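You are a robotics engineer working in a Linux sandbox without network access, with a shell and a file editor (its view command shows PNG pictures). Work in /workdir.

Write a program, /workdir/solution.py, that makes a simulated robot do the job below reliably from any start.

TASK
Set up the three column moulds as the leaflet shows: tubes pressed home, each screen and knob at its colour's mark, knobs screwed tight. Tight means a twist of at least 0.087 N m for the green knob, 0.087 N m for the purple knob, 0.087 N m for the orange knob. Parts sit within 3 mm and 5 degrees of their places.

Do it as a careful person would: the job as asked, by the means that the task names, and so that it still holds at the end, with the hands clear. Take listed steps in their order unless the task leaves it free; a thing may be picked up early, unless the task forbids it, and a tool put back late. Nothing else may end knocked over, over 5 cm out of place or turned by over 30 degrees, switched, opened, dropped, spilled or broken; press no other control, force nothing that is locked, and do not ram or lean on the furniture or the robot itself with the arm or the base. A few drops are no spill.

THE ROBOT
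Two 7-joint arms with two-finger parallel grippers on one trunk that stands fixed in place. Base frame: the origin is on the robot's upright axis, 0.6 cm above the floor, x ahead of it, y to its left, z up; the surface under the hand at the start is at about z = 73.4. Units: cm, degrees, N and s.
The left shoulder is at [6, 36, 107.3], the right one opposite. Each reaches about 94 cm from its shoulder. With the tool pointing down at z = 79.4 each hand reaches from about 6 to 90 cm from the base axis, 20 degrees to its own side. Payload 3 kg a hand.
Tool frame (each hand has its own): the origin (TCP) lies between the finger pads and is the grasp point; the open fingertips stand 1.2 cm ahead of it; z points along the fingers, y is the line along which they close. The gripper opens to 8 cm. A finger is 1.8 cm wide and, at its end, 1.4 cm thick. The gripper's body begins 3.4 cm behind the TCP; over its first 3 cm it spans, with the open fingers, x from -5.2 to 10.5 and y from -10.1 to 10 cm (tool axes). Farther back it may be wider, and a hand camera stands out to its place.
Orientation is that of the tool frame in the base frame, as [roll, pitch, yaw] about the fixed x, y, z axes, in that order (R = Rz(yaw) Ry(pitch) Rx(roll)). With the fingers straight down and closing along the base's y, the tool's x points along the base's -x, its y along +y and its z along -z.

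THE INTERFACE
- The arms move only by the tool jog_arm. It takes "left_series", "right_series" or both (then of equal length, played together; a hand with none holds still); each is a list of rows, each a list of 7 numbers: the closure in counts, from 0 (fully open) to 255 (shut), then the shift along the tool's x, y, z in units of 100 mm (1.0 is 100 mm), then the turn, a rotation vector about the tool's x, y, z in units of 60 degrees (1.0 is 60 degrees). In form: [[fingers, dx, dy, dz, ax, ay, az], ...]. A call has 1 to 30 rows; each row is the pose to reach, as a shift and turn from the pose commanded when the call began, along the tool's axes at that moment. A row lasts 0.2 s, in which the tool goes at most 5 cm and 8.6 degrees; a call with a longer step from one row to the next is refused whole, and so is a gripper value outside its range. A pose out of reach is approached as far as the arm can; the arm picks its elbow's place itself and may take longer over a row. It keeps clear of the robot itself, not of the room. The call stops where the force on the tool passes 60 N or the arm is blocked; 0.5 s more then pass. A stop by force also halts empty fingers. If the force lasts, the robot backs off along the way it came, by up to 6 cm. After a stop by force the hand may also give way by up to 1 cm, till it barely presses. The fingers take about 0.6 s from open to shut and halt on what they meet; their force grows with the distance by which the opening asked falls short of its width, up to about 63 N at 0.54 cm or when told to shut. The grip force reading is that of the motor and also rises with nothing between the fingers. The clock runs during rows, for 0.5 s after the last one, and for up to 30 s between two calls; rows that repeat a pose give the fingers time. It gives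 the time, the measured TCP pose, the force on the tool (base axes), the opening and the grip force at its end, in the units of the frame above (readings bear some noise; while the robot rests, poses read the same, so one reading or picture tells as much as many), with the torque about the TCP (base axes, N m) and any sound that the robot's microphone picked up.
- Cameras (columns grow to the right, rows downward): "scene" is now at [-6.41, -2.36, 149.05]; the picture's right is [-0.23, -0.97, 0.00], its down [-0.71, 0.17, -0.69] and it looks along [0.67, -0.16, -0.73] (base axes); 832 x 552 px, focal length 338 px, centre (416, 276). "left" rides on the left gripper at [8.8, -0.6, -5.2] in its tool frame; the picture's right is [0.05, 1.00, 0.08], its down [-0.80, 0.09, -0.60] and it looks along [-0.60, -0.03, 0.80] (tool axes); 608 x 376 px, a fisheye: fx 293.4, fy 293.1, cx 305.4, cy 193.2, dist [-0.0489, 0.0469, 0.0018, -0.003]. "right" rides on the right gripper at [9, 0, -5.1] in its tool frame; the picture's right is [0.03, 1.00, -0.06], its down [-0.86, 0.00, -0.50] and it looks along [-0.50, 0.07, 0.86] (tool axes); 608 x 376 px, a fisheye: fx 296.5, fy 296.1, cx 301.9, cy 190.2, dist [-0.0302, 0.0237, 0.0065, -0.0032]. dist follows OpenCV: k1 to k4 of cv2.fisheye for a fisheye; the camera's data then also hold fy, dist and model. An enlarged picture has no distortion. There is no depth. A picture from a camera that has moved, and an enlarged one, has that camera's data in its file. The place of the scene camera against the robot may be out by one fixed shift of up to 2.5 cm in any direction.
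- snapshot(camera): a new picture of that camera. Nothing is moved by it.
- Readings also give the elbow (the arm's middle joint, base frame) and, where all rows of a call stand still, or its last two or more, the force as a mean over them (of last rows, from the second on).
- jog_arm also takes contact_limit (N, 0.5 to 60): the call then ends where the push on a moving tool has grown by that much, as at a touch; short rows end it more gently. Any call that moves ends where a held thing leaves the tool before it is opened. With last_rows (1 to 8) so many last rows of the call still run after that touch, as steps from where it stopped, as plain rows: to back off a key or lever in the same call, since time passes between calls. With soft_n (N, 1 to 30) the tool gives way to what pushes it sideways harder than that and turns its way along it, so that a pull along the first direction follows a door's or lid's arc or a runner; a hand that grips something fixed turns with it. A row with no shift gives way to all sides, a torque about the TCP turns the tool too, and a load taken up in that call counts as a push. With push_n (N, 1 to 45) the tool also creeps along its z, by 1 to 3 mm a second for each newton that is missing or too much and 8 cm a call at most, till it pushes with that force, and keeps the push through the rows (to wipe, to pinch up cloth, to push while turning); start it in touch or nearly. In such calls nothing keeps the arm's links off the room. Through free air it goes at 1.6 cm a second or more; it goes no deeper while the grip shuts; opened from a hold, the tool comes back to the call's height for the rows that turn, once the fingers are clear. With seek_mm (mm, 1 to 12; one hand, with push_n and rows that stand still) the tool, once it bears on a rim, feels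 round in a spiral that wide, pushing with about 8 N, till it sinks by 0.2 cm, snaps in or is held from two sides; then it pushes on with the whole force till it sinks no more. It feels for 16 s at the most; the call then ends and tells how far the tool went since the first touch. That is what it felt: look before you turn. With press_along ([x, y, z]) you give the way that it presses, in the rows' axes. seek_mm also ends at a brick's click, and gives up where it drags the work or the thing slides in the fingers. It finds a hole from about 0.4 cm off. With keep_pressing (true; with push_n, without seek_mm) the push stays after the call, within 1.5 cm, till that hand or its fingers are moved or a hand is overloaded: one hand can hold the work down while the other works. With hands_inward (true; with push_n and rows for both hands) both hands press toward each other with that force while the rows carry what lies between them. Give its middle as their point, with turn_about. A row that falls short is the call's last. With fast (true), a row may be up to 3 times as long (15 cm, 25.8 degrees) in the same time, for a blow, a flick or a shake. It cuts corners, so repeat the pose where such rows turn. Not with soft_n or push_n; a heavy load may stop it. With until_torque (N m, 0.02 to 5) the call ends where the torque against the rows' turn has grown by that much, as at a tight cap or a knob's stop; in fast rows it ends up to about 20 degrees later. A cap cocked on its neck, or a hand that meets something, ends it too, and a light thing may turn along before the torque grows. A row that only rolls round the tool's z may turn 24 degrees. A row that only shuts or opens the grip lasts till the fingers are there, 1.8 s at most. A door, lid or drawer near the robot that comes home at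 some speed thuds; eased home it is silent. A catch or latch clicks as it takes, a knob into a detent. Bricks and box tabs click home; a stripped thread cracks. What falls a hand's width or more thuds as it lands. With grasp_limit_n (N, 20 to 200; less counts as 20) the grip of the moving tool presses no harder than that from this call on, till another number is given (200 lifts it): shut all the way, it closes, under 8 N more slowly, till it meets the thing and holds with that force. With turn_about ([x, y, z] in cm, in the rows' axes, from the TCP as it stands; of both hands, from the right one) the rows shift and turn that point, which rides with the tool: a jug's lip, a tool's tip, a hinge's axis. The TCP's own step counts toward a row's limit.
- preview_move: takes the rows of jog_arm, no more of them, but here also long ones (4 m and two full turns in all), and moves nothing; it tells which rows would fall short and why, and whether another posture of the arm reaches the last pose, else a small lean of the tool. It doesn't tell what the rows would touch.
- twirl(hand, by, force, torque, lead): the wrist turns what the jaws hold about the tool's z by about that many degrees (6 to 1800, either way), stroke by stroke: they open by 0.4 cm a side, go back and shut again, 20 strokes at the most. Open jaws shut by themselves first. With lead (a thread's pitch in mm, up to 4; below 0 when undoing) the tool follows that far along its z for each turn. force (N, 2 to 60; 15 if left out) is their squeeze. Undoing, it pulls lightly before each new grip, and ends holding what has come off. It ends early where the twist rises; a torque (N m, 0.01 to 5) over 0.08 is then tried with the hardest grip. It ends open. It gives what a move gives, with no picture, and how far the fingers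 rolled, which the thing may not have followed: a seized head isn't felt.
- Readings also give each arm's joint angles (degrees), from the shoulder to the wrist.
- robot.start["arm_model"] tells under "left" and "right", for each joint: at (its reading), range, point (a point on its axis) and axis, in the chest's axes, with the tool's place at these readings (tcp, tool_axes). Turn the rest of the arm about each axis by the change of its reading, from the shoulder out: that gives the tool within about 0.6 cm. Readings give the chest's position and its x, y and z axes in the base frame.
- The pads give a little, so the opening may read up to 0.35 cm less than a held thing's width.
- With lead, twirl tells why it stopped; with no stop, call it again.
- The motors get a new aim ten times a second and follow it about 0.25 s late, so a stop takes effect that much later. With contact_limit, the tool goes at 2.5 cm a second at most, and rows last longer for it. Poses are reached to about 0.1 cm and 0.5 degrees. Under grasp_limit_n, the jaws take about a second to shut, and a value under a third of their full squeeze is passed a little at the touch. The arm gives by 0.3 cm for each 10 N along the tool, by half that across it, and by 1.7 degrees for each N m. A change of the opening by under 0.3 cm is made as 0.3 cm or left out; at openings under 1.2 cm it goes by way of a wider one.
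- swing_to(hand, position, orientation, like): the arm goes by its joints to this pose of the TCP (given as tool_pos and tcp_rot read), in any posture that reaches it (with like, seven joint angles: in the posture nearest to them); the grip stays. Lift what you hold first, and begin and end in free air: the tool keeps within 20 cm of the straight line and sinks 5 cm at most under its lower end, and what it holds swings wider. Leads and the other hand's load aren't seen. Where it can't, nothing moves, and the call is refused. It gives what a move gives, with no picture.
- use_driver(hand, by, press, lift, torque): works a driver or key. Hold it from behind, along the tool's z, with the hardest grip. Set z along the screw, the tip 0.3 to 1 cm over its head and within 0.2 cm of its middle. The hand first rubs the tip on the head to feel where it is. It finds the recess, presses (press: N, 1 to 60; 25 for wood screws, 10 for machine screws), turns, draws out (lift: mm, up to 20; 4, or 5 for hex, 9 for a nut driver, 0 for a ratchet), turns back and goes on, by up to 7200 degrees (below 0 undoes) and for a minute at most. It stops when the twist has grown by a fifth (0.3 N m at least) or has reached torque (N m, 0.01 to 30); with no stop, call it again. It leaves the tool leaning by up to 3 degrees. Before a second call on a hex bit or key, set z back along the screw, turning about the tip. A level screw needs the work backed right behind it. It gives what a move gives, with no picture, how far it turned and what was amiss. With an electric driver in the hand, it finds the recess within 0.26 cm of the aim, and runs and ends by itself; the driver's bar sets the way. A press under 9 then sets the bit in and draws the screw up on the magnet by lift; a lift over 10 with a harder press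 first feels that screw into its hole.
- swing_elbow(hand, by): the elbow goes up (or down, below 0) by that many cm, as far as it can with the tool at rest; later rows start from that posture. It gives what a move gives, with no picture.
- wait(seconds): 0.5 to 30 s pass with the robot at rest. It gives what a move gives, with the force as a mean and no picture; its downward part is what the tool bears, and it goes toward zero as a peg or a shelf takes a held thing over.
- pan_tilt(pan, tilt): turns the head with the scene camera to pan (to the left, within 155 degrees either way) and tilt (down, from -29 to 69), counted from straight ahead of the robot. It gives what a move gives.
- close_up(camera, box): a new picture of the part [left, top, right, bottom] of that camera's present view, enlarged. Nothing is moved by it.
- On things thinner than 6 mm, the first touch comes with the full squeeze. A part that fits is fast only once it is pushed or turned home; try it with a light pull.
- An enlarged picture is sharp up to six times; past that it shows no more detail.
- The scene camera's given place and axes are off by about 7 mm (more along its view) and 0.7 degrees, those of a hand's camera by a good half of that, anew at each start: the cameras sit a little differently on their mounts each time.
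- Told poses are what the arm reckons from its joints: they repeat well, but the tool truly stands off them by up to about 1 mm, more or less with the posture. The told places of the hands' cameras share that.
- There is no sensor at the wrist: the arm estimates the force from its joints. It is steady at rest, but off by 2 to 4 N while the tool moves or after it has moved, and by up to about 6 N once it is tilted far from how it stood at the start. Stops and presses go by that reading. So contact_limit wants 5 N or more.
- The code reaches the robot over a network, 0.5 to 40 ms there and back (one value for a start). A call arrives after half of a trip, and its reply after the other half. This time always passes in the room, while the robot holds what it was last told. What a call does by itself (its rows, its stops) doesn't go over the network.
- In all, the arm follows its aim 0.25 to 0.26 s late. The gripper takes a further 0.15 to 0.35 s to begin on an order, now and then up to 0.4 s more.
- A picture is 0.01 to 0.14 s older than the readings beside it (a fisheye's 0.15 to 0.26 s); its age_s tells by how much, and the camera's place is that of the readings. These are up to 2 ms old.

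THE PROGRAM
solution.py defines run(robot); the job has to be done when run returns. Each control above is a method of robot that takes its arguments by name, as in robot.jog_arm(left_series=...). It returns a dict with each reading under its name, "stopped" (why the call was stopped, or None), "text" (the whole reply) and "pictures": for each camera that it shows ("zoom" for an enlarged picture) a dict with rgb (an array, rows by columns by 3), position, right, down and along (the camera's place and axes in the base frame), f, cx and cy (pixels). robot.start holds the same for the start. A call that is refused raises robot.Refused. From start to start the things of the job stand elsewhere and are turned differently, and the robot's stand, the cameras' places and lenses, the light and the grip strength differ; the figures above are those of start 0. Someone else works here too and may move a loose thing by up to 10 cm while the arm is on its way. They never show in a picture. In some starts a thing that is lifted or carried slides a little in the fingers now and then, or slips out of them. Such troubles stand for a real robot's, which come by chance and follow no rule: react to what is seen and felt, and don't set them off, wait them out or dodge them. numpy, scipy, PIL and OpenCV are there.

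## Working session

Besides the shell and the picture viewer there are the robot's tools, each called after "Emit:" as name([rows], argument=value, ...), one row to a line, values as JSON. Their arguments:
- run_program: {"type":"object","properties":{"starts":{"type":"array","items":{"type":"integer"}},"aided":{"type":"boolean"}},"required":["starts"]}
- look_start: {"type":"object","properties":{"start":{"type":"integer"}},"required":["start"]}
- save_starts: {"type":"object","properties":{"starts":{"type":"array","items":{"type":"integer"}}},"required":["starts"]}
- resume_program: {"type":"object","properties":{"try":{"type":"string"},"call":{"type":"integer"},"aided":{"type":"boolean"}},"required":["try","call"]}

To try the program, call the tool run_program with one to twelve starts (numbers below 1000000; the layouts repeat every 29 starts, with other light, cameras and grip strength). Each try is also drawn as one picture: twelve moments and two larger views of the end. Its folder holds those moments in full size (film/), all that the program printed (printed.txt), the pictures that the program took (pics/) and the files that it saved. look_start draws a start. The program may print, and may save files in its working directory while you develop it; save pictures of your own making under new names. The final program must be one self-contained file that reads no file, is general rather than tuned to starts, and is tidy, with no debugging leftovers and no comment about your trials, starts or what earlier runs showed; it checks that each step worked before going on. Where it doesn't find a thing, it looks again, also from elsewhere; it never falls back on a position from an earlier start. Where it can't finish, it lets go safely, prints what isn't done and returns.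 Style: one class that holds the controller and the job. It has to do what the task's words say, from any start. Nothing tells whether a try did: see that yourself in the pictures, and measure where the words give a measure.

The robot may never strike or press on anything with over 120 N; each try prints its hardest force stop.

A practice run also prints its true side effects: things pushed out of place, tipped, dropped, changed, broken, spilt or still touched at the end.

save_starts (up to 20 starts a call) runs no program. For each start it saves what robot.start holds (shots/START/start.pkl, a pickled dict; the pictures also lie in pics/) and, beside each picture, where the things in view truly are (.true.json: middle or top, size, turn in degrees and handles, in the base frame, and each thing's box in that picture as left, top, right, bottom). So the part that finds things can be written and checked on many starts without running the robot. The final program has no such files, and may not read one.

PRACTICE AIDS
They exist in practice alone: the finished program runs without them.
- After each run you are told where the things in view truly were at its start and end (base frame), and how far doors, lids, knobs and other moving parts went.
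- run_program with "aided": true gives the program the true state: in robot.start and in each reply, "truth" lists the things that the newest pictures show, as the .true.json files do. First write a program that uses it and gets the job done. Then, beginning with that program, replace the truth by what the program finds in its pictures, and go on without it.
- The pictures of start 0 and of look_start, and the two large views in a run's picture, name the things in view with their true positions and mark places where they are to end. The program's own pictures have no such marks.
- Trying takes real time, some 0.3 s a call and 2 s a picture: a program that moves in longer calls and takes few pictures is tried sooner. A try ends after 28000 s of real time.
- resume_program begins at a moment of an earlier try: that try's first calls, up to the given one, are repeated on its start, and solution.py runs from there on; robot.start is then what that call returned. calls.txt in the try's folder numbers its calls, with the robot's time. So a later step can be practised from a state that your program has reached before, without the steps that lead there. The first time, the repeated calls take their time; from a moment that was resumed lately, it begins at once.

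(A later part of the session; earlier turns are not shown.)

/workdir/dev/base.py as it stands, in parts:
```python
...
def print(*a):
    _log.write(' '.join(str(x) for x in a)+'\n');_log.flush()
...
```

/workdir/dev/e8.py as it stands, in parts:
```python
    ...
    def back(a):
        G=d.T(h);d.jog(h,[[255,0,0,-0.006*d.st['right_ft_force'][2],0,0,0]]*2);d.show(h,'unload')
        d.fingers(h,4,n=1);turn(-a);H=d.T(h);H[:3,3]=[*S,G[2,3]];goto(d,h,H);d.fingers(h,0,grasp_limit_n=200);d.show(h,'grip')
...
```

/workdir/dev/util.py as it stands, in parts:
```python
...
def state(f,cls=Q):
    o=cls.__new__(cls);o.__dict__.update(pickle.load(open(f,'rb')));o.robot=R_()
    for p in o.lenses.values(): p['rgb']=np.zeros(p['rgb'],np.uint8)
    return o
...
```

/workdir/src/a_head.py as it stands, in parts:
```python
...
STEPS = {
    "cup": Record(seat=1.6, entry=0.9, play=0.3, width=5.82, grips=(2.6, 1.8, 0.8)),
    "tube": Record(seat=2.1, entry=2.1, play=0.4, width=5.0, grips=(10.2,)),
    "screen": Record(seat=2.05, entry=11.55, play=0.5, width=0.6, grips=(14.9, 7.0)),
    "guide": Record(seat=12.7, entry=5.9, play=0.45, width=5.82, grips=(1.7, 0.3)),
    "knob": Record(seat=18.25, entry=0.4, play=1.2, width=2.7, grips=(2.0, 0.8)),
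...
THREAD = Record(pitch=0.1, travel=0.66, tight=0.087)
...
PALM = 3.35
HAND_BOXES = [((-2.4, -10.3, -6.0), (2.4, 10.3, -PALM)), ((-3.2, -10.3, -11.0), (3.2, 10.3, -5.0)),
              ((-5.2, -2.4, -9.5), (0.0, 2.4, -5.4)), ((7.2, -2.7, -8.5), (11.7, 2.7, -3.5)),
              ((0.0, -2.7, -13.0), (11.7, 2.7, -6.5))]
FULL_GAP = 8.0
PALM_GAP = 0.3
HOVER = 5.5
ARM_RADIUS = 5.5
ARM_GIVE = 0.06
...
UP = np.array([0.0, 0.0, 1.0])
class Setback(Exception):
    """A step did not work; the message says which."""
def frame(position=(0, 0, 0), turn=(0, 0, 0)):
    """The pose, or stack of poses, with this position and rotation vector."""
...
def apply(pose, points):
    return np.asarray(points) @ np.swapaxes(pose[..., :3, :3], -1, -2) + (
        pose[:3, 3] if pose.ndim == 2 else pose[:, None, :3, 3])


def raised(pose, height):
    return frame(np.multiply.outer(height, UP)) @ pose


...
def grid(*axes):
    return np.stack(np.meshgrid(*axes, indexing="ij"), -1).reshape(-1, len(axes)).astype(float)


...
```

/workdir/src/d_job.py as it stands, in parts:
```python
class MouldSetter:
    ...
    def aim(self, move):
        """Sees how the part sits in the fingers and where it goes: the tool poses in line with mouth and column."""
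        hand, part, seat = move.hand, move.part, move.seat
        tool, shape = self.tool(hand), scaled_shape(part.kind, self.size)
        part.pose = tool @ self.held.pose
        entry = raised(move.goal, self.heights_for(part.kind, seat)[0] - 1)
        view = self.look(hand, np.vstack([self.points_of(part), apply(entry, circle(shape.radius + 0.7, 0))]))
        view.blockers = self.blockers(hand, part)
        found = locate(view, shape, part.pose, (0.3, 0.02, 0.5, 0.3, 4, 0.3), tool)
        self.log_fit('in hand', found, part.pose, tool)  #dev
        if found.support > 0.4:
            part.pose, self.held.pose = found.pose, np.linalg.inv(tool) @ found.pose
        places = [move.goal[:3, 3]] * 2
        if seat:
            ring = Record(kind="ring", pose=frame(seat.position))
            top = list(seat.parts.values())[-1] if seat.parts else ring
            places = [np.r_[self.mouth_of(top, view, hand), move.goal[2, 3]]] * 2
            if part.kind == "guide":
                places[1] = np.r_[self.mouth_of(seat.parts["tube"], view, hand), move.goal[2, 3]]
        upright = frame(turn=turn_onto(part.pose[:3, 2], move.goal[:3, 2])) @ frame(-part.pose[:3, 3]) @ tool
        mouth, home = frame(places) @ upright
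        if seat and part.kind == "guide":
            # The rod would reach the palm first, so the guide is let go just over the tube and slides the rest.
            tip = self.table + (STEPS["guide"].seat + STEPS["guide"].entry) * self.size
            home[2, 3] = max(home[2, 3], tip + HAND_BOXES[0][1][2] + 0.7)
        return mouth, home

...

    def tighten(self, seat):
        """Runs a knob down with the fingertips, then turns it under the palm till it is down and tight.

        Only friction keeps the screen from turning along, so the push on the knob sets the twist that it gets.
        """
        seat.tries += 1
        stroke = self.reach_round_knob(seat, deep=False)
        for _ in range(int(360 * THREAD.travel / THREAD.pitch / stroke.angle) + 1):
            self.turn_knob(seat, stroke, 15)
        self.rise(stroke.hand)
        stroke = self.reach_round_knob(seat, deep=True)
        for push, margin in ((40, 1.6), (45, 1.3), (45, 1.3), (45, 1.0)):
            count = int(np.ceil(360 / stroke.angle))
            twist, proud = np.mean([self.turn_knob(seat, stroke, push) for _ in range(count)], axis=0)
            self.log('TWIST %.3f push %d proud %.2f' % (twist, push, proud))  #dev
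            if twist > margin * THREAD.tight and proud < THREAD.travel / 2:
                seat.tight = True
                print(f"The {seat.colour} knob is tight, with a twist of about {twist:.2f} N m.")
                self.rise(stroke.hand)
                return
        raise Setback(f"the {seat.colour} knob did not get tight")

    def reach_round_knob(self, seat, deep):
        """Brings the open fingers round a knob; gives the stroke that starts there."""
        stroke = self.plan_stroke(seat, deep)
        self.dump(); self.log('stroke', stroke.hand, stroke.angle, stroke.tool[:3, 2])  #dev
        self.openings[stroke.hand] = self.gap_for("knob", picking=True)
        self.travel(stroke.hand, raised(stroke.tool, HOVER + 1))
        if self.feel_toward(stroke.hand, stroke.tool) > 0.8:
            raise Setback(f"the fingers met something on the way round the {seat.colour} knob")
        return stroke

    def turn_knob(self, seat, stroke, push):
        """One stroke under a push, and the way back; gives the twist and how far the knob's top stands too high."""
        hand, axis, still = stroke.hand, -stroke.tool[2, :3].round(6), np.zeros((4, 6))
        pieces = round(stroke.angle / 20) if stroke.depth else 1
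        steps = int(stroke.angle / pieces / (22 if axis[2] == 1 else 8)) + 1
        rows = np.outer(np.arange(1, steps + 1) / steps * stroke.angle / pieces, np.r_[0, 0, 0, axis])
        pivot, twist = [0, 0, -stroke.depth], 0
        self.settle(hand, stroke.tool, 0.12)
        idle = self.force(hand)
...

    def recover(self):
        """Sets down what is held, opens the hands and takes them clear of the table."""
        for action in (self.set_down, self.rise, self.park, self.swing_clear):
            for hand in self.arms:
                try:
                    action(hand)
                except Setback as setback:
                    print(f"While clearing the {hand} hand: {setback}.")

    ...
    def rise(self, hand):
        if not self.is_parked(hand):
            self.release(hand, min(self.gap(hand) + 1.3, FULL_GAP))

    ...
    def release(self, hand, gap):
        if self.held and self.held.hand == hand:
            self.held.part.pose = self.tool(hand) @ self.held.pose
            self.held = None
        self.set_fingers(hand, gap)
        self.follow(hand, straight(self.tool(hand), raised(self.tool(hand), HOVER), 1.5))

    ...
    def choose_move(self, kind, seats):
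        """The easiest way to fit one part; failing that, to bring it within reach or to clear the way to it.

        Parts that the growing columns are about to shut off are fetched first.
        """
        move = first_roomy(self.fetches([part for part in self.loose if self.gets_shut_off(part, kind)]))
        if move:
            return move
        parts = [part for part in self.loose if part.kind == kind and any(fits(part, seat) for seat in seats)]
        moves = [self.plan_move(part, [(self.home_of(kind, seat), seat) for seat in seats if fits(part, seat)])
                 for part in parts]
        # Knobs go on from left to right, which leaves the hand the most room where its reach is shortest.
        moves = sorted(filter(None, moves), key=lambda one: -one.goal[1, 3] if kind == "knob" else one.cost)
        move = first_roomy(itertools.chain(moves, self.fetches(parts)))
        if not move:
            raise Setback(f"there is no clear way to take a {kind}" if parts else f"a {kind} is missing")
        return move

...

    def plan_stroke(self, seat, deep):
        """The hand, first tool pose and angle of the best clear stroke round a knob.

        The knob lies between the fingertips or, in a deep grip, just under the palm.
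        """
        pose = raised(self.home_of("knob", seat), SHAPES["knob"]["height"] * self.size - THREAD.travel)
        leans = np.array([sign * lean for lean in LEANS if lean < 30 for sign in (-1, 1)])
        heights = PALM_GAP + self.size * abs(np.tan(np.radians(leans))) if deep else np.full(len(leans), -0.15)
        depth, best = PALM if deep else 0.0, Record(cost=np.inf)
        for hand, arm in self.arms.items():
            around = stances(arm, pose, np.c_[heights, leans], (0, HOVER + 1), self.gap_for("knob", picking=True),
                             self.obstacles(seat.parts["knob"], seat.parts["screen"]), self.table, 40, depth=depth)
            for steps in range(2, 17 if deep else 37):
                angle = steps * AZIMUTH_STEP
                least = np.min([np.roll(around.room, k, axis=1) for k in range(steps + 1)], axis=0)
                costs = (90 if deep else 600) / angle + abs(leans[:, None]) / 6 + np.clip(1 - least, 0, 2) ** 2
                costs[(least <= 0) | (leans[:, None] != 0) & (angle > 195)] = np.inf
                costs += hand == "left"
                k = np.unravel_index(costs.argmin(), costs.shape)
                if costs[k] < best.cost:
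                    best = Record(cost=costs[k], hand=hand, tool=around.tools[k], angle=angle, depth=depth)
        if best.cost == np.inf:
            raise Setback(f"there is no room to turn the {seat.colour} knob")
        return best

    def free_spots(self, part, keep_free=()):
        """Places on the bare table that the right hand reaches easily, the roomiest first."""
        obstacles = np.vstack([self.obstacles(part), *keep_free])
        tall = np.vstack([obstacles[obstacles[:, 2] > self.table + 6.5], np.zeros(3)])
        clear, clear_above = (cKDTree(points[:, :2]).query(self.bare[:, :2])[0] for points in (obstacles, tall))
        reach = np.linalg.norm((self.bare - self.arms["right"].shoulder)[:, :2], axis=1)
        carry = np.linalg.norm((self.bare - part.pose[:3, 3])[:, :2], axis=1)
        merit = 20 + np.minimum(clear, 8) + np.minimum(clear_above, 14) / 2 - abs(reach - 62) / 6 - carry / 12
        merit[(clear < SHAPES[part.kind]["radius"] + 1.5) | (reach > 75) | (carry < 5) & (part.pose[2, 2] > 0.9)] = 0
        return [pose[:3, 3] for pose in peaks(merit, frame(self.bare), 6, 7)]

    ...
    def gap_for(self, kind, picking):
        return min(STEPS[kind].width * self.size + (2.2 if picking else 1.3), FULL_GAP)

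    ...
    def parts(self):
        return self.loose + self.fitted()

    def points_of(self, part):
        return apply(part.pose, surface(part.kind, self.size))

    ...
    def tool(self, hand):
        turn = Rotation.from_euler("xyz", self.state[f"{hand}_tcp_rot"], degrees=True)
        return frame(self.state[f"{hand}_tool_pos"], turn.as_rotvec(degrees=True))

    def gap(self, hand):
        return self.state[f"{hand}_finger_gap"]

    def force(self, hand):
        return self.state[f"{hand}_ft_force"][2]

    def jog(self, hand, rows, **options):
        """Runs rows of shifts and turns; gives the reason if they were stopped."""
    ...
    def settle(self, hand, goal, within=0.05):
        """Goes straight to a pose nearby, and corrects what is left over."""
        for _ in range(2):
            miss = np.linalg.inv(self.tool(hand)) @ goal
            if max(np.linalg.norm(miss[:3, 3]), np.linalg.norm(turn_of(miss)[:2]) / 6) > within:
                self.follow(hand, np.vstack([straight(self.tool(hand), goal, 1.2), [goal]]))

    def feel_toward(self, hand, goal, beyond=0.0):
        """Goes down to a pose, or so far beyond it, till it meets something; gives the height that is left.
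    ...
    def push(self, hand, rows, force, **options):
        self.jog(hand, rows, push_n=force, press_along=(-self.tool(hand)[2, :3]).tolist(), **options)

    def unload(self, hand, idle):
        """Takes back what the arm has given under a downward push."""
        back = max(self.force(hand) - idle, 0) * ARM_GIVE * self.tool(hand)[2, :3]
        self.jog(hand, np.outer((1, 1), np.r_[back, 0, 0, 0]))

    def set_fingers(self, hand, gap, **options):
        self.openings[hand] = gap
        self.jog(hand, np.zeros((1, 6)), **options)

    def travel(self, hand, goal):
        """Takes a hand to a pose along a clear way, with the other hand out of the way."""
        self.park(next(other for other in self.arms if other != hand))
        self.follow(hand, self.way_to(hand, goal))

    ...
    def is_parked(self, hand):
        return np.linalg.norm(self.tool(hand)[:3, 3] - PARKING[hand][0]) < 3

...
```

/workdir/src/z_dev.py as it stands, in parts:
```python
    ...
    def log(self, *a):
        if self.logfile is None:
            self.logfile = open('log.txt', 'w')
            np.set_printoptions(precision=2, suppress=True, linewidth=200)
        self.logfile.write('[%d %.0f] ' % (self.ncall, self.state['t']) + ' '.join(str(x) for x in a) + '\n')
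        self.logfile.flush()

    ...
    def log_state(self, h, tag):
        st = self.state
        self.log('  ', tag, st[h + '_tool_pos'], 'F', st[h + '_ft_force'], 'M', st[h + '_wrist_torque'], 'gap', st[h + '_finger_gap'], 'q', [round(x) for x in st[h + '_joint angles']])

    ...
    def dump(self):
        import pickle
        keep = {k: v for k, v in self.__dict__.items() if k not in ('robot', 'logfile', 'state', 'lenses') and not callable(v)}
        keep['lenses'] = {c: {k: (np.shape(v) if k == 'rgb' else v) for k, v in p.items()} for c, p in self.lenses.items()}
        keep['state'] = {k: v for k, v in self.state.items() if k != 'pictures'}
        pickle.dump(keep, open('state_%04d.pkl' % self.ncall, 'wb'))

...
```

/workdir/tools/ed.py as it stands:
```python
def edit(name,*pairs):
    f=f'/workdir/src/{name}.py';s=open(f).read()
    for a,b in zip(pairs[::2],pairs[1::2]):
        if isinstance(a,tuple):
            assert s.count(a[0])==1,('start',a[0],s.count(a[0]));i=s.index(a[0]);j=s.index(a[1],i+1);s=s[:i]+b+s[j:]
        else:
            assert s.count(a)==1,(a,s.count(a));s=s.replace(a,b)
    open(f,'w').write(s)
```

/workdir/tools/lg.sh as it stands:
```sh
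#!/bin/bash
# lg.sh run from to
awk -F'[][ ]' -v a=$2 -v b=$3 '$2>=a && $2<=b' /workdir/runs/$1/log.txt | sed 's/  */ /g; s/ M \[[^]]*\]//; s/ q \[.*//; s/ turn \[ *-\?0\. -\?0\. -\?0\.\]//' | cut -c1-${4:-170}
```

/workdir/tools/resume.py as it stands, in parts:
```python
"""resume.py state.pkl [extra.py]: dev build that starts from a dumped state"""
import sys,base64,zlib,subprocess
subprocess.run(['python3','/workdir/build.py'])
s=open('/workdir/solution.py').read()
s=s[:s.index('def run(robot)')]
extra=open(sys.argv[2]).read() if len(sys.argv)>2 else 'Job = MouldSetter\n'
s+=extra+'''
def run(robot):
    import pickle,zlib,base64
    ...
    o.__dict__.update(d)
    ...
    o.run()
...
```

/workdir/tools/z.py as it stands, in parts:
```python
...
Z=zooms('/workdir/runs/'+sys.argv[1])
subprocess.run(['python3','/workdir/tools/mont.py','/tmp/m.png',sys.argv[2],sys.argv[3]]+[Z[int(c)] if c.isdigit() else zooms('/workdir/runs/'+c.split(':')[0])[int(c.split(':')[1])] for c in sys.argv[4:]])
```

Emit:
resume_program(try="017_start18", call=402)

```text
start 18: the program ran to its end; ended at 1470 s after 517 calls; force stops 0; side effects: none; picture: runs/019_start18/film.png
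truly, at the start (base frame, cm): end cup middle [63.9, -1.5, 74.6], turned -90.0 degrees; green screen middle [79.8, -50.3, 81.8], turned -113.0 degrees; centring guide middle [76.1, 6.7, 74.3], turned -134.0 degrees; end cup middle [64.8, 10.8, 74.6], turned -68.0 degrees; purple screen middle [56.8, -48.9, 81.8], turned -53.0 degrees; centring guide middle [77.5, -38.0, 74.3], turned -79.0 degrees; end cup middle [62.2, -33.3, 74.6], turned -117.0 degrees; orange screen middle [94.0, -49.8, 81.8], turned -78.0 degrees; centring guide middle [90.2, -34.0, 74.3], turned -114.0 degrees; clear tube middle [60.4, 20.5, 79.2], turned -122.0 degrees; green knob middle [58.3, -13.0, 74.5], turned -59.0 degrees; clear tube middle [73.0, 17.1, 79.2], turned -89.0 degrees; purple knob middle [68.5, -11.8, 74.5], turned -111.0 degrees; clear tube middle [83.0, 19.6, 79.2], turned -76.0 degrees; orange knob middle [66.2, -23.5, 74.5], turned -64.0 degrees
truly, at the end (base frame, cm): end cup middle [80.0, -26.0, 76.2], turned -120.0 degrees; green screen middle [60.8, -23.6, 75.6], turned 158.0 degrees; centring guide middle [59.4, -27.4, 76.1], turned 159.0 degrees; end cup middle [83.6, 14.5, 76.2], turned -61.0 degrees; purple screen middle [71.7, -27.7, 81.4], turned 140.0 degrees; centring guide middle [80.1, -26.0, 87.5], turned -94.0 degrees; end cup middle [80.5, -15.3, 78.0], turned 98.0 degrees; orange screen middle [80.1, -26.0, 84.0], turned -53.0 degrees; centring guide middle [68.1, -27.6, 76.2], turned 79.0 degrees; clear tube middle [80.0, -26.0, 81.4], turned -139.0 degrees; green knob middle [63.9, -15.4, 74.7], turned -22.0 degrees; clear tube middle [88.6, 16.0, 76.0], turned -63.0 degrees; purple knob middle [76.8, -28.0, 88.6], turned -117.0 degrees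; clear tube middle [77.5, -19.5, 78.5], turned 119.0 degrees; orange knob middle [66.9, -21.9, 74.5], turned -33.0 degrees
Looking again: the green knob is not between the fingers.
Looking again: the purple knob is not between the fingers.
Looking again: the knob is not where it was seen.
Looking again: a knob is missing.
Looking again: a knob is missing.
Looking again: a knob is missing.
Not done: the green mould lacks its knob.
Not done: the purple mould lacks its knob.
Not done: the orange mould lacks its knob.
```

```bash
cd /workdir && grep -n "stroke\|SETBACK\|TWIST\|MOVE" runs/019_start18/log.txt | cut -c1-150; n=$(grep -n "stroke" runs/019_start18/log.txt | sed -n 2p | cut -d: -f1); sed -n "$((n-3)),$((n+50))p" runs/019_start18/log.txt | sed 's/  */ /g; s/ q \[.*//' | cut -c1-150
```

```text
1:[403 618] MOVE knob green right -> green cost 1.3 room 1.67 [ 58.3216601  -12.93029374  75.31584921] tilt 6 roll -18 => [79.64116656 -5.1454347  94.
8:[421 644] stroke right 135.0 [-0.    0.21 -0.98]
45:[551 895] stroke right 90.0 [ 0.05  0.09 -0.99]
47:[555 905] SETBACK the green knob is not between the fingers
55:[600 969] MOVE knob purple right -> purple cost 0.1 room 1.84 [ 68.5  -11.7   75.32] tilt 0 roll 0 => [ 79.82 -15.52  94.26] tilt 0 roll -15
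62:[620 1005] stroke right 270.0 [-0. -0. -1.]
81:[685 1127] stroke right 120.0 [-0.  0. -1.]
83:[689 1137] SETBACK the purple knob is not between the fingers
91:[734 1202] MOVE knob orange right -> orange cost 0.0 room 2.76 [ 66.18 -23.48  75.31] tilt 0 roll -15 => [ 79.99 -25.9   94.26] tilt 0 roll -15
93:[739 1215] SETBACK the knob is not where it was seen
101:[784 1278] SETBACK a knob is missing
109:[828 1340] SETBACK a knob is missing
117:[872 1401] SETBACK a knob is missing
[539 874] turned 15 [79.78, -5.02, 93.87] F [-0.3, 0.8, 12.5] M [-0.39, -0.08, -0.01] gap 2.8
[544 881] regrip 0.34 [79.63, -5.14, 94.0] F [2.0, -0.2, -0.7] M [0.02, 0.15, -0.13] gap 2.72
[546 887] turned 15 [79.71, -5.08, 93.92] F [3.0, 0.1, 15.1] M [-0.27, 0.15, -0.17] gap 2.72
[551 895] stroke right 90.0 [ 0.05 0.09 -0.99]
[555 905] regrip -0.13 [79.87, -4.87, 90.77] F [1.4, 0.9, 10.2] M [-0.24, 0.18, -0.05] gap 0.6
[555 905] SETBACK the green knob is not between the fingers
[560 914] examine knob sup 0.32 vis 0.97 d [ 0.02 -0.75 -0. ] turn [-0. 0. 0.] seat [ 0.02 -0.75 18.25]
[561 914] examine knob sup 0.16 vis 1.00 d [-0.01 -0.15 -0.18] turn [-2.7 0.54 0. ] seat [-0.01 -0.15 18.85]
[562 914] examine knob sup 0.29 vis 1.00 d [-0.78 0.76 -0. ] turn [-0. -0. 0.] seat [-0.78 0.76 18.25]
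[563 914] examine knob sup 0.09 vis 1.00 d [0.01 0.03 0.02] turn [-1.45 2.44 0. ] seat [ 0.01 0.03 19.04]
[564 914] examine knob sup 0.05 vis 1.00 d [0.18 0.09 0. ] turn [-0. -0. 0.] seat [ 0.18 0.09 18.25]
[565 914] examine knob sup 0.05 vis 1.00 d [-0.01 -0.01 -0.07] turn [0.36 1.82 0. ] seat [-0.01 -0.01 18.96]
[600 969] SURVEY missing {'knob'} purple knob [ 68.5 -11.7] 0.82; orange knob [ 66.2 -23.5] 0.88
[600 969] MOVE knob purple right -> purple cost 0.1 room 1.84 [ 68.5 -11.7 75.32] tilt 0 roll 0 => [ 79.82 -15.52 94.26] tilt 0 roll -15
[605 984] examine knob sup 0.82 vis 1.00 d [-0.02 -0.01 0. ] turn [-0. 0. -0.]
[609 991] gripped 2.80 [68.48, -11.7, 75.33] F [1.8, 0.8, -0.7] M [-0.18, 0.06, -0.21] gap 2.72
[613 997] in hand sup 0.84 vis 0.64 d [-0.01 -0.01 -0.03] turn [ 0.05 -0.14 -0. ]
[613 997] mouth guide sup 0.92 vis 0.35 d [-0. -0.01 -0. ] turn [ 0. 0. -0.] seat [-0.1 -0.16 12.7 ]
[616 1001] lowered 0.04 [79.76, -15.71, 94.27] F [1.3, -0.2, -0.2] M [0.0, 0.01, -0.02] gap 2.72
[620 1005] examine knob sup 0.84 vis 1.00 d [-0.16 -0.19 0. ] turn [0. 0. 0.] seat [-0.16 -0.19 18.25]
[620 1005] stroke right 270.0 [-0. -0. -1.]
[623 1017] regrip 0.30 [79.83, -15.54, 93.96] F [2.3, 0.0, -0.4] M [-0.26, 0.18, -0.11] gap 2.76
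[625 1022] turned 15 [79.86, -15.38, 93.87] F [0.6, 1.0, 16.7] M [-0.18, 0.22, -0.22] gap 2.72
[629 1028] regrip 0.24 [79.79, -15.5, 93.93] F [2.9, 0.7, -1.1] M [-0.07, 0.15, -0.18] gap 2.72
[631 1033] turned 15 [79.86, -15.43, 93.8] F [0.6, -0.7, 15.6] M [-0.06, -0.03, -0.11] gap 2.72
[636 1040] regrip 0.30 [79.82, -15.5, 93.97] F [3.0, -0.1, 0.0] M [-0.1, 0.16, -0.27] gap 2.72
[638 1045] turned 15 [79.92, -15.43, 93.82] F [0.1, 0.8, 12.5] M [-0.35, 0.0, -0.2] gap 2.72
[643 1053] regrip 0.31 [79.83, -15.49, 93.98] F [2.6, 0.6, -1.0] M [-0.1, 0.12, -0.1] gap 2.72
[645 1058] turned 15 [79.86, -15.39, 93.84] F [1.1, 1.2, 14.4] M [-0.33, 0.04, -0.27] gap 2.72
[650 1065] regrip 0.31 [79.82, -15.5, 93.97] F [3.3, 0.4, -0.8] M [-0.05, 0.12, -0.22] gap 2.72
[652 1070] turned 15 [79.92, -15.41, 93.84] F [0.8, 2.5, 14.5] M [-0.2, 0.08, -0.05] gap 2.72
[657 1077] regrip 0.29 [79.79, -15.5, 93.96] F [3.1, 1.1, -1.4] M [-0.31, 0.22, -0.3] gap 2.72
[659 1082] turned 15 [79.93, -15.52, 93.83] F [2.1, 1.2, 13.2] M [-0.54, 0.27, -0.22] gap 2.72
[664 1090] regrip 0.25 [79.8, -15.49, 93.91] F [4.3, 1.4, 0.1] M [-0.16, 0.26, -0.24] gap 2.72
[666 1095] turned 15 [79.94, -15.46, 93.79] F [-1.6, 1.4, 12.8] M [-0.29, -0.04, -0.29] gap 2.72
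[671 1102] regrip 0.29 [79.8, -15.57, 93.96] F [0.9, 1.4, -1.0] M [-0.3, 0.11, -0.15] gap 2.72
[673 1107] turned 15 [79.9, -15.57, 93.84] F [2.8, 0.9, 12.9] M [-0.26, 0.39, -0.27] gap 2.72
[678 1114] regrip 0.35 [79.8, -15.54, 94.01] F [2.6, 0.6, -0.5] M [-0.09, 0.21, -0.31] gap 2.72
[680 1120] turned 15 [79.89, -15.53, 93.88] F [1.6, 0.2, 15.4] M [-0.28, 0.09, -0.25] gap 2.72
[685 1127] stroke right 120.0 [-0. 0. -1.]
[689 1137] regrip -0.10 [79.91, -15.5, 90.66] F [1.9, 0.9, 10.9] M [-0.22, 0.31, -0.06] gap 0.56
[689 1137] SETBACK the purple knob is not between the fingers
[694 1147] examine knob sup 0.30 vis 0.97 d [ 0.04 -0.77 -0. ] turn [-0. 0. 0.] seat [ 0.04 -0.77 18.25]
[695 1147] examine knob sup 0.15 vis 1.00 d [-0.01 -0.15 -0.1 ] turn [-2.59 0.42 0. ] seat [-0.01 -0.15 18.93]
[696 1147] examine knob sup 0.29 vis 1.00 d [-0.76 0.77 -0. ] turn [-0. -0. 0.] seat [-0.76 0.77 18.25]
[697 1147] examine knob sup 0.08 vis 1.00 d [ 0. 0.01 -0. ] turn [-1.39 2.44 0. ] seat [ 0. 0.01 19.02]
[698 1147] examine knob sup 0.05 vis 1.00 d [ 0.01 0.18 -0. ] turn [-0. 0. 0.] seat [ 0.01 0.18 18.25]
[699 1147] examine knob sup 0.04 vis 1.00 d [0.01 0.04 0.06] turn [-0.67 1.04 0. ] seat [ 0.01 0.04 19.08]
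[734 1202] SURVEY missing {'knob'} orange knob [ 66.2 -23.5] 0.88
[734 1202] MOVE knob orange right -> orange cost 0.0 room 2.76 [ 66.18 -23.48 75.31] tilt 0 roll -15 => [ 79.99 -25.9 94.26] tilt 0 roll -15
[739 1215] examine knob sup 0.24 vis 1.00 d [-0.03 -0.12 0. ] turn [-0. 0. -0.]
[739 1215] SETBACK the knob is not where it was seen
[744 1224] examine knob sup 0.31 vis 0.97 d [ 0.03 -0.76 -0. ] turn [-0. -0. 0.] seat [ 0.03 -0.76 18.25]
[745 1224] examine knob sup 0.15 vis 1.00 d [-0.01 -0.16 -0.18] turn [-2.73 0.07 0. ] seat [-0.01 -0.16 18.85]
```

View /workdir/runs/019_start18/film.png

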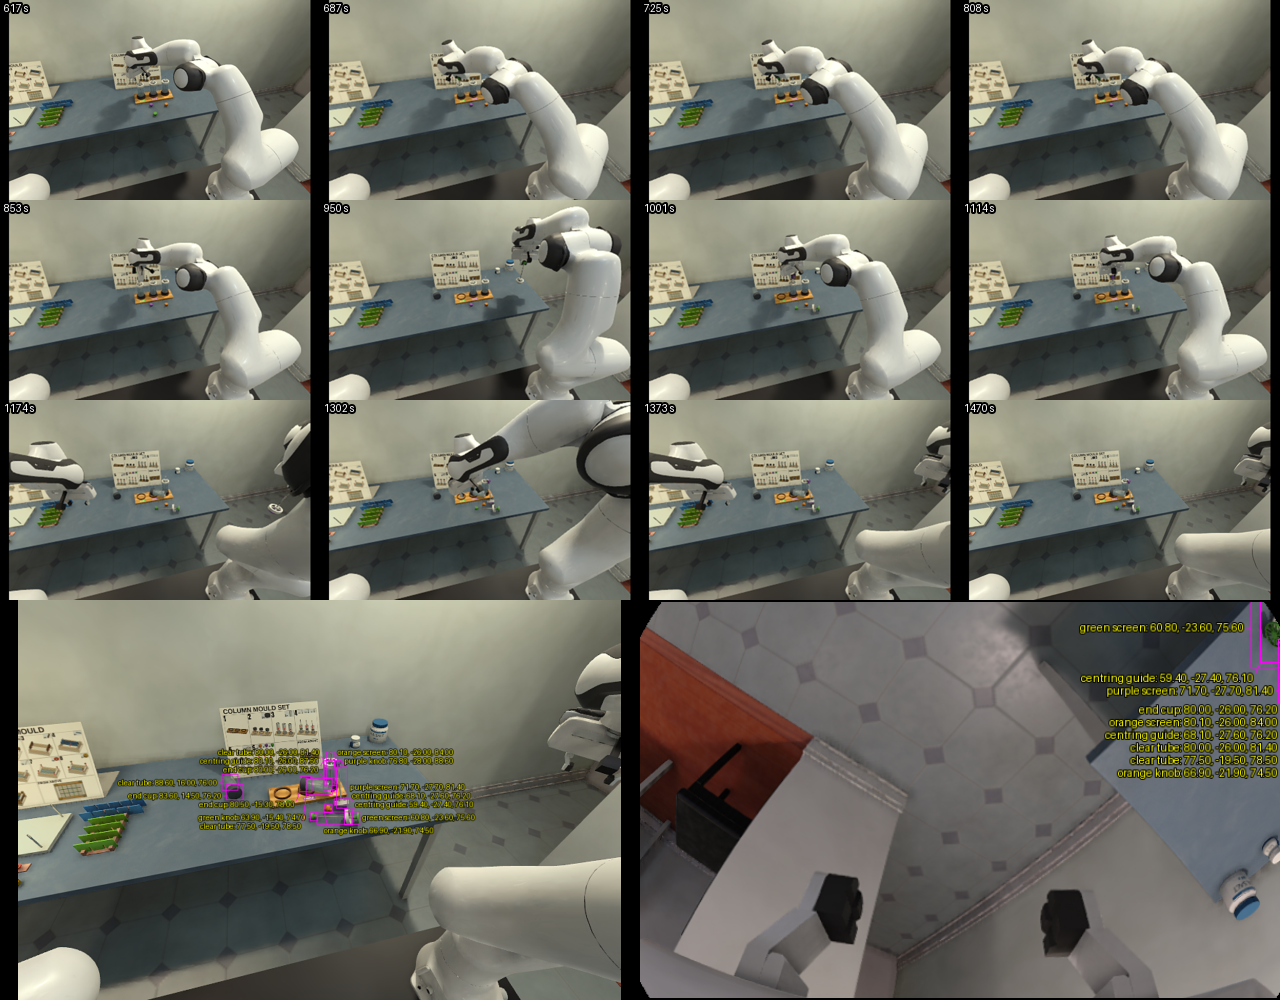

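```bash
cd /workdir && cp bak/src_017/c_plan.py src/c_plan.py && cat > /tmp/e.py <<'E'
import sys;sys.path.insert(0,'/workdir/tools')
from ed import edit
old=open('/workdir/bak/src_017/d_job.py').read()
def part(a,b): return old[old.index(a):old.index(b)]
edit('a_head',"PALM_GAP = 0.3\n","")
edit('d_job',
'''        # Knobs go on from left to right, which leaves the hand the most room where its reach is shortest.
        moves = sorted(filter(None, moves), key=lambda one: -one.goal[1, 3] if kind == "knob" else one.cost)
''','''        moves = sorted(filter(None, moves), key=lambda one: one.cost)
''',
"tip + HAND_BOXES[0][1][2] + 0.7","tip - PALM + 0.7",
('''    def plan_stroke(self''','''    def free_spots('''),part('    def plan_stroke(self','    def free_spots('),
('''    def tighten(self''','''    def recover(self'''),
'''    def tighten(self, seat):
        """Runs a knob down, then turns it under a hard push till it is down and the twist is more than the task asks.

        Only friction keeps the screen from turning along, so the push on the knob sets the twist that it gets.
        """
        seat.tries += 1
        stroke = self.plan_stroke(seat)
        hand, twists = stroke.hand, []
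        self.dump(); self.log('stroke', stroke.hand, stroke.angle, stroke.tool[:3, 2])  #dev
        self.openings[hand] = self.gap_for("knob", picking=False)
        self.travel(hand, raised(stroke.tool, HOVER))
        if self.feel_toward(hand, stroke.tool) > 0.4:
            raise self.knob_lost(seat)
        for _ in range(int(360 * THREAD.travel / THREAD.pitch / stroke.angle) + 1):
            idle = self.grip_knob(seat, stroke)
            self.push(hand, self.spin(stroke, stroke.angle), 15)
            self.let_go_of_knob(hand, idle)
            self.jog(hand, self.spin(stroke, -stroke.angle))
        for margin in (1.6, 1.3, 1.15, 1.0):
            twists += [self.firm_stroke(seat, stroke) for _ in range(3)]
            sunk = self.points_of(seat.parts["knob"])[:, 2].max() - self.feel_top(stroke)
            self.log('TWIST %.3f sunk %.2f' % (np.mean(twists), sunk), np.array(twists))  #dev
            if np.mean(twists) > margin * THREAD.tight and sunk > THREAD.travel / 2:
                seat.tight = True
                print(f"The {seat.colour} knob is tight, with a twist of about {np.mean(twists):.2f} N m.")
                self.rise(hand)
                return
        raise Setback(f"the {seat.colour} knob did not get tight")

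    def firm_stroke(self, seat, stroke):
        """Turns a knob under as hard a push as the pads bear; gives the twist, against that of the free way back."""
        hand, idle = stroke.hand, self.grip_knob(seat, stroke)
        pieces, turn, twist = min(stroke.angle // 15, 7), self.spin(stroke, 15), 0
        for turning in [0, 0] + [1] * pieces:
            slid = stroke.tool[2, 3] - self.tool(hand)[2, 3]
            deeper = np.clip(min((43 + idle - self.force(hand)) * 0.7 * ARM_GIVE, 0.8 - slid), -0.1, 0.8)
            self.jog(hand, turning * turn + np.outer((0.5, 1), np.r_[-deeper * stroke.tool[2, :3], 0, 0, 0]))
            self.log_state(hand, 'firm %d slid %.2f' % (turning, slid))  #dev
            twist += turning * self.twist(hand)
        self.let_go_of_knob(hand, idle)
        for _ in range(pieces):
            self.jog(hand, -turn)
            self.log_state(hand, 'back')  #dev
            twist -= self.twist(hand)
        return twist / pieces

    @staticmethod
    def spin(stroke, angle):
        """Rows that turn the hand clockwise round a knob's axis."""
        axis = -stroke.tool[2, :3].round(6)
        steps = int(abs(angle) / (22 if axis[2] == 1 and abs(angle) > 22 else 8)) + 1
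        return np.outer(np.arange(1, steps + 1) / steps * angle, np.r_[0, 0, 0, axis])

    def grip_knob(self, seat, stroke):
        """Grips a knob at the start of a stroke and pushes lightly on it; gives the force read before the push."""
        self.settle(stroke.hand, stroke.tool, 0.12)
        idle = self.force(stroke.hand)
        self.set_fingers(stroke.hand, 0, grasp_limit_n=200)
        self.log_state(stroke.hand, 'regrip')  #dev
        if self.gap(stroke.hand) < 0.8 * STEPS["knob"].width * self.size:
            raise self.knob_lost(seat)
        self.push(stroke.hand, np.zeros((3, 6)), 15)
        return idle

    def let_go_of_knob(self, hand, idle):
        self.unload(hand, idle)
        self.set_fingers(hand, self.gap_for("knob", picking=False))

    def knob_lost(self, seat):
        del seat.parts["knob"]
        self.dropped.add("knob")
        return Setback(f"the {seat.colour} knob is not where it was put")

    def feel_top(self, stroke):
        """The height of the knob's top, felt with the shut fingertips."""
        hand, corners = stroke.hand, apply(stroke.tool, grid((-0.9, 0.9), [0], [1.2]))
        tip = corners[corners[:, 2] < corners[:, 2].min() + 0.01].mean(0)
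        above = frame(stroke.tool[:3, 3] + 1.8 * UP - tip) @ stroke.tool
        self.settle(hand, raised(stroke.tool, above[2, 3] - stroke.tool[2, 3]))
        self.set_fingers(hand, 0)
        self.settle(hand, above)
        idle = self.force(hand)
        self.feel_toward(hand, raised(above, -1.6), beyond=0.8)
        self.push(hand, np.zeros((4, 6)), 10)
        height = self.tool(hand)[2, 3] + tip[2] - stroke.tool[2, 3]
        self.log_state(hand, 'top')  #dev
        self.unload(hand, idle)
        self.settle(hand, raised(stroke.tool, above[2, 3] - stroke.tool[2, 3]))
        self.set_fingers(hand, self.gap_for("knob", picking=False))
        return height

''')
E
python3 /tmp/e.py && python3 tools/resume.py runs/017_start18/state_0402.pkl
```

```text
1476 lines
NO ATTR twist
```

Emit:
resume_program(try="017_start18", call=402)

```text
start 18: the program ran to its end; ended at 780 s after 93 calls; force stops 0; side effects: none; picture: runs/020_start18/film.png
truly, at the start (base frame, cm): end cup middle [63.9, -1.5, 74.6], turned -90.0 degrees; green screen middle [79.8, -50.3, 81.8], turned -113.0 degrees; centring guide middle [76.1, 6.7, 74.3], turned -134.0 degrees; end cup middle [64.8, 10.8, 74.6], turned -68.0 degrees; purple screen middle [56.8, -48.9, 81.8], turned -53.0 degrees; centring guide middle [77.5, -38.0, 74.3], turned -79.0 degrees; end cup middle [62.2, -33.3, 74.6], turned -117.0 degrees; orange screen middle [94.0, -49.8, 81.8], turned -78.0 degrees; centring guide middle [90.2, -34.0, 74.3], turned -114.0 degrees; clear tube middle [60.4, 20.5, 79.2], turned -122.0 degrees; green knob middle [58.3, -13.0, 74.5], turned -59.0 degrees; clear tube middle [73.0, 17.1, 79.2], turned -89.0 degrees; purple knob middle [68.5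, -11.8, 74.5], turned -111.0 degrees; clear tube middle [83.0, 19.6, 79.2], turned -76.0 degrees; orange knob middle [66.2, -23.5, 74.5], turned -64.0 degrees
truly, at the end (base frame, cm): end cup middle [80.0, -25.9, 76.2], turned -122.0 degrees; green screen middle [79.5, -5.4, 84.0], turned -79.0 degrees; centring guide middle [79.5, -5.3, 87.5], turned -150.0 degrees; end cup middle [79.6, -5.3, 76.2], turned -107.0 degrees; purple screen middle [79.7, -15.8, 84.0], turned -23.0 degrees; centring guide middle [80.1, -25.9, 87.5], turned -97.0 degrees; end cup middle [79.7, -15.7, 76.2], turned -107.0 degrees; orange screen middle [80.1, -25.9, 84.0], turned -131.0 degrees; centring guide middle [79.7, -15.7, 87.5], turned 147.0 degrees; clear tube middle [80.0, -25.9, 81.4], turned -141.0 degrees; green knob middle [58.3, -13.0, 74.5], turned -59.0 degrees; clear tube middle [79.6, -5.3, 81.4], turned -105.0 degrees; purple knob middle [68.5, -11.8, 74.5], turned -111.0 degrees; clear tube middle [79.7, -15.7, 81.4], turned -101.0 degrees; orange knob middle [80.1, -25.9, 92.8], turned 23.0 degrees
Stopped: 'MouldSetter' object has no attribute 'twist'.
Traceback (most recent call last):
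  File "solution.py", line 740, in run
    self.do_step(kind)
    ~~~~~~~~~~~~^^^^^^
  File "solution.py", line 762, in do_step
    self.tighten(slack[0])
    ~~~~~~~~~~~~^^^^^^^^^^
  File "solution.py", line 904, in tighten
    twists += [self.firm_stroke(seat, stroke) for _ in range(3)]
               ~~~~~~~~~~~~~~~~^^^^^^^^^^^^^^
  File "solution.py", line 923, in firm_stroke
    twist += turning * self.twist(hand)
                       ^^^^^^^^^^
AttributeError: 'MouldSetter' object has no attribute 'twist'
While clearing the right hand: the right arm stopped, as it fell short.
Not done: the green mould lacks its knob.
Not done: the purple mould lacks its knob.
Not done: the orange knob is not tight.
```

```bash
cd /workdir && cat > /tmp/e.py <<'E'
import sys;sys.path.insert(0,'/workdir/tools')
from ed import edit
edit('d_job',
'''    def jog(self, hand, rows''','''    def twist(self, hand):
        return self.state[f"{hand}_wrist_torque"][2]

    def jog(self, hand, rows''',
'''        if not self.is_parked(hand):
            self.release(''','''        if not self.is_parked(hand):
            self.unload(hand, 6)
            self.release(''')
E
python3 /tmp/e.py && python3 tools/resume.py runs/017_start18/state_0402.pkl
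```

```text
1480 lines
```

Emit:
resume_program(try="017_start18", call=402)

```text
start 18: the program ran to its end; ended at 1446 s after 560 calls; force stops 0; side effects: none; picture: runs/021_start18/film.png
truly, at the start (base frame, cm): end cup middle [63.9, -1.5, 74.6], turned -90.0 degrees; green screen middle [79.8, -50.3, 81.8], turned -113.0 degrees; centring guide middle [76.1, 6.7, 74.3], turned -134.0 degrees; end cup middle [64.8, 10.8, 74.6], turned -68.0 degrees; purple screen middle [56.8, -48.9, 81.8], turned -53.0 degrees; centring guide middle [77.5, -38.0, 74.3], turned -79.0 degrees; end cup middle [62.2, -33.3, 74.6], turned -117.0 degrees; orange screen middle [94.0, -49.8, 81.8], turned -78.0 degrees; centring guide middle [90.2, -34.0, 74.3], turned -114.0 degrees; clear tube middle [60.4, 20.5, 79.2], turned -122.0 degrees; green knob middle [58.3, -13.0, 74.5], turned -59.0 degrees; clear tube middle [73.0, 17.1, 79.2], turned -89.0 degrees; purple knob middle [68.5, -11.8, 74.5], turned -111.0 degrees; clear tube middle [83.0, 19.6, 79.2], turned -76.0 degrees; orange knob middle [66.2, -23.5, 74.5], turned -64.0 degrees
truly, at the end (base frame, cm): end cup middle [80.0, -25.9, 76.2], turned 45.0 degrees; green screen middle [79.7, -5.0, 84.0], turned -53.0 degrees; centring guide middle [79.7, -5.0, 87.5], turned -161.0 degrees; end cup middle [79.6, -5.1, 76.2], turned -117.0 degrees; purple screen middle [79.9, -15.4, 84.0], turned -9.0 degrees; centring guide middle [80.1, -25.9, 87.5], turned 71.0 degrees; end cup middle [79.9, -15.5, 76.2], turned 179.0 degrees; orange screen middle [80.1, -25.8, 84.0], turned -67.0 degrees; centring guide middle [79.9, -15.4, 87.5], turned 69.0 degrees; clear tube middle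 [80.0, -25.9, 81.4], turned 25.0 degrees; green knob middle [79.7, -5.0, 92.8], turned 129.0 degrees; clear tube middle [79.6, -5.1, 81.4], turned -116.0 degrees; purple knob middle [79.9, -15.4, 92.8], turned 74.0 degrees; clear tube middle [79.9, -15.5, 81.4], turned -178.0 degrees; orange knob middle [80.1, -25.8, 92.8], turned 81.0 degrees
The orange knob is tight, with a twist of about 0.16 N m.
The purple knob is tight, with a twist of about 0.23 N m.
The green knob is tight, with a twist of about 0.20 N m.
All three moulds are set up.
```

```bash
cd /workdir && grep "TWIST\|early" runs/021_start18/log.txt | cut -c1-150; grep "firm" runs/021_start18/log.txt | sed 's/  */ /g; s/ q \[.*//' | cut -c1-130 | sed -n '1,18p;55,63p'
```

```text
[557 834] TWIST 0.159 sunk 0.71 [0.19 0.2  0.08]
[718 1064] TWIST 0.234 sunk 0.65 [0.25 0.18 0.27]
[954 1432] TWIST 0.204 sunk 0.69 [0.26 0.23 0.12]
[490 767] firm 0 slid 0.02 [80.2, -25.78, 93.9] F [1.6, 0.4, 25.4] M [-0.41, 0.14, -0.17] gap 2.72
[491 768] firm 0 slid 0.05 [80.23, -25.81, 93.35] F [1.0, 3.3, 28.5] M [-0.48, 0.2, -0.07] gap 2.76
[492 768] firm 1 slid 0.60 [80.21, -25.8, 93.18] F [0.1, -2.0, 30.3] M [-0.08, -0.04, 0.1] gap 2.76
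[493 770] firm 1 slid 0.77 [80.22, -25.82, 93.18] F [-0.9, -0.9, 30.7] M [-0.27, -0.04, -0.02] gap 2.76
[494 770] firm 1 slid 0.77 [80.18, -25.89, 93.21] F [1.2, 0.5, 30.2] M [-0.35, 0.23, 0.02] gap 2.76
[495 771] firm 1 slid 0.74 [80.2, -25.87, 93.2] F [-0.2, 0.2, 30.0] M [-0.53, 0.35, -0.09] gap 2.76
[496 772] firm 1 slid 0.75 [80.18, -25.86, 93.2] F [-2.4, 0.1, 32.1] M [-0.34, 0.4, 0.15] gap 2.76
[497 773] firm 1 slid 0.75 [80.2, -25.79, 93.19] F [-1.0, 0.6, 33.4] M [-0.47, 0.76, 0.08] gap 2.76
[498 774] firm 1 slid 0.76 [80.21, -25.75, 93.19] F [0.0, -0.4, 31.9] M [-0.11, 0.55, -0.1] gap 2.76
[511 787] firm 0 slid 0.04 [80.24, -25.81, 93.88] F [-1.5, -0.4, 25.2] M [-0.19, -0.03, -0.3] gap 2.8
[512 788] firm 0 slid 0.07 [80.32, -25.76, 93.74] F [-2.0, -1.1, 33.8] M [-0.12, -0.04, -0.27] gap 2.8
[513 789] firm 1 slid 0.21 [80.27, -25.72, 93.19] F [0.8, -0.5, 31.2] M [-0.03, 0.37, 0.01] gap 2.84
[514 790] firm 1 slid 0.76 [80.25, -25.75, 93.19] F [0.3, -0.7, 32.2] M [-0.11, 0.21, 0.0] gap 2.84
[515 791] firm 1 slid 0.76 [80.31, -25.73, 93.2] F [-1.9, -1.0, 31.4] M [-0.12, -0.09, 0.0] gap 2.84
[516 792] firm 1 slid 0.75 [80.3, -25.78, 93.19] F [-2.0, 0.3, 33.4] M [-0.49, 0.07, 0.02] gap 2.84
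[517 793] firm 1 slid 0.76 [80.32, -25.79, 93.19] F [-0.4, -0.2, 32.8] M [-0.71, 0.28, -0.06] gap 2.8
[518 794] firm 1 slid 0.76 [80.3, -25.79, 93.19] F [-1.5, -1.2, 32.3] M [-0.45, 0.25, -0.05] gap 2.8
[519 794] firm 1 slid 0.76 [80.26, -25.76, 93.19] F [-1.5, -1.0, 34.7] M [-0.26, 0.66, 0.05] gap 2.8
[884 1361] firm 0 slid -0.02 [79.75, -5.1, 93.95] F [-1.8, -0.4, 25.3] M [-0.13, 0.14, 0.0] gap 2.72
[885 1362] firm 0 slid 0.00 [79.86, -5.04, 93.85] F [-1.6, -0.7, 35.0] M [-0.23, 0.31, -0.02] gap 2.72
[886 1363] firm 1 slid 0.10 [79.74, -4.96, 93.24] F [-3.5, 1.6, 30.3] M [-0.16, 0.22, 0.05] gap 2.8
[887 1364] firm 1 slid 0.71 [79.82, -5.0, 93.26] F [-1.1, -0.6, 31.5] M [-0.01, 0.39, 0.18] gap 2.8
[888 1365] firm 1 slid 0.69 [79.8, -4.98, 93.25] F [-1.3, 0.3, 33.6] M [-0.6, 0.4, -0.01] gap 2.8
[889 1366] firm 1 slid 0.70 [79.78, -4.99, 93.25] F [-1.2, -0.6, 33.2] M [-0.55, 0.46, 0.06] gap 2.8
[890 1367] firm 1 slid 0.70 [79.87, -5.0, 93.28] F [-2.6, -2.0, 35.3] M [-0.79, -0.02, 0.17] gap 2.8
[891 1368] firm 1 slid 0.67 [79.82, -5.0, 93.26] F [-2.4, -2.3, 38.9] M [-0.95, 0.38, 0.15] gap 2.8
[892 1369] firm 1 slid 0.69 [79.75, -5.0, 93.26] F [-2.7, -2.7, 41.0] M [-0.94, 0.54, -0.13] gap 2.8
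```

```bash
cd /workdir && tools/lg.sh 017_start7 165 232 190; ls runs/017_start7/film; sed -n 205,222p runs/017_start7/calls.txt | tr '\n' ';'
```

```text
[166 249] press [74.89, -35.97, 86.62] F [-1.6, 0.3, 5.4] gap 4.95
[167 250] press [74.88, -35.94, 86.61] F [-1.5, -1.4, 10.0] gap 4.95
[168 251] press [74.93, -35.95, 86.61] F [-3.8, -0.4, 14.7] gap 4.95
[169 252] press [74.98, -35.93, 86.6] F [-5.8, -1.5, 20.7] gap 4.95
[170 252] press [75.0, -35.93, 86.6] F [-4.6, -1.7, 24.4] gap 4.95
[171 253] press [75.06, -35.93, 86.61] F [-5.6, -1.7, 29.4] gap 4.95
[172 254] press [75.14, -35.9, 86.55] F [-6.0, -1.0, 34.2] gap 4.95
[173 255] press [75.24, -35.89, 86.54] F [-4.7, -0.9, 37.7] gap 4.95
[174 256] > heard: snap
[174 256] press [75.2, -35.87, 85.77] F [-1.5, -0.8, 31.3] gap 4.91
[175 257] press [75.21, -35.86, 85.77] F [-3.4, -1.0, 38.0] gap 4.91
[180 262] examine tube sup 0.81 vis 0.86 d [-0.09 0.03 -0. ] seat [-0.09 0.03 2.1 ]
[180 262] MOVE tube None left -> table cost 11.5 room 0.32 [86.15 2.94 84.49] tilt 25 roll 152 => [57.38 -2.75 84.48] tilt 25 roll 12
[185 278] examine tube sup 0.78 vis 1.00 d [-0.18 0.07 0.01]
[189 284] gripped 4.95 [85.99, 2.99, 84.47] F [0.6, -0.7, 0.9] gap 4.95
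[194 295] in hand sup 0.97 vis 0.71 d [ 0.02 -0.05 -0.09] turn [0.08 0.28 0.04]
[196 298] lowered 0.12 [57.37, -2.7, 84.48] F [0.1, 0.1, -0.7] gap 4.95
[200 302] examine tube sup 0.75 vis 1.00 d [ 0. 0.03 -0.02]
[200 302] MOVE tube None right -> purple cost 0.5 room 3.39 [57.39 -2.78 84.59] tilt 0 roll -15 => [ 76.02 -26.14 86.56] tilt 0 roll -15
[206 318] examine tube sup 0.73 vis 1.00 d [-0.05 0.08 -0.03]
[210 325] gripped 4.95 [57.38, -2.74, 84.56] F [-0.9, -1.3, 1.8] gap 4.91
[212 326] > stopped in row 1 (right hand): the held thing left the tool; the commanded pose is now the measured one
[212 326] SETBACK the tube slipped out of the fingers
[213 328] > heard: thud, thud
[216 334] examine tube sup 0.03 vis 0.82 d [-0.02 -0.04 -0. ] seat [-0.02 -0.04 2.1 ]
[217 334] examine tube sup 0.15 vis 0.95 d [-0.01 0.01 0.95] turn [ 1.49 -1.4 0. ] seat [-0.01 0.01 3.86]
00_0s.png
01_50s.png
02_102s.png
03_144s.png
04_229s.png
05_368s.png
06_588s.png
07_766s.png
08_949s.png
09_1108s.png
10_1363s.png
11_1620s.png
205 318.3 s wait;206 318.3 s close_up;207 319.5 s jog_arm;208 320.4 s jog_arm;209 322.9 s jog_arm;210 324.6 s jog_arm;211 325.9 s jog_arm;212 326.4 s jog_arm;213 327.7 s jog_arm;214 329.1 s jog_arm;215 334.2 s jog_arm;216 334.2 s close_up;217 334.3 s close_up;218 334.5 s close_up;219 334.6 s close_up;220 334.6 s close_up;221 334.7 s close_up;222 334.8 s close_up;
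```

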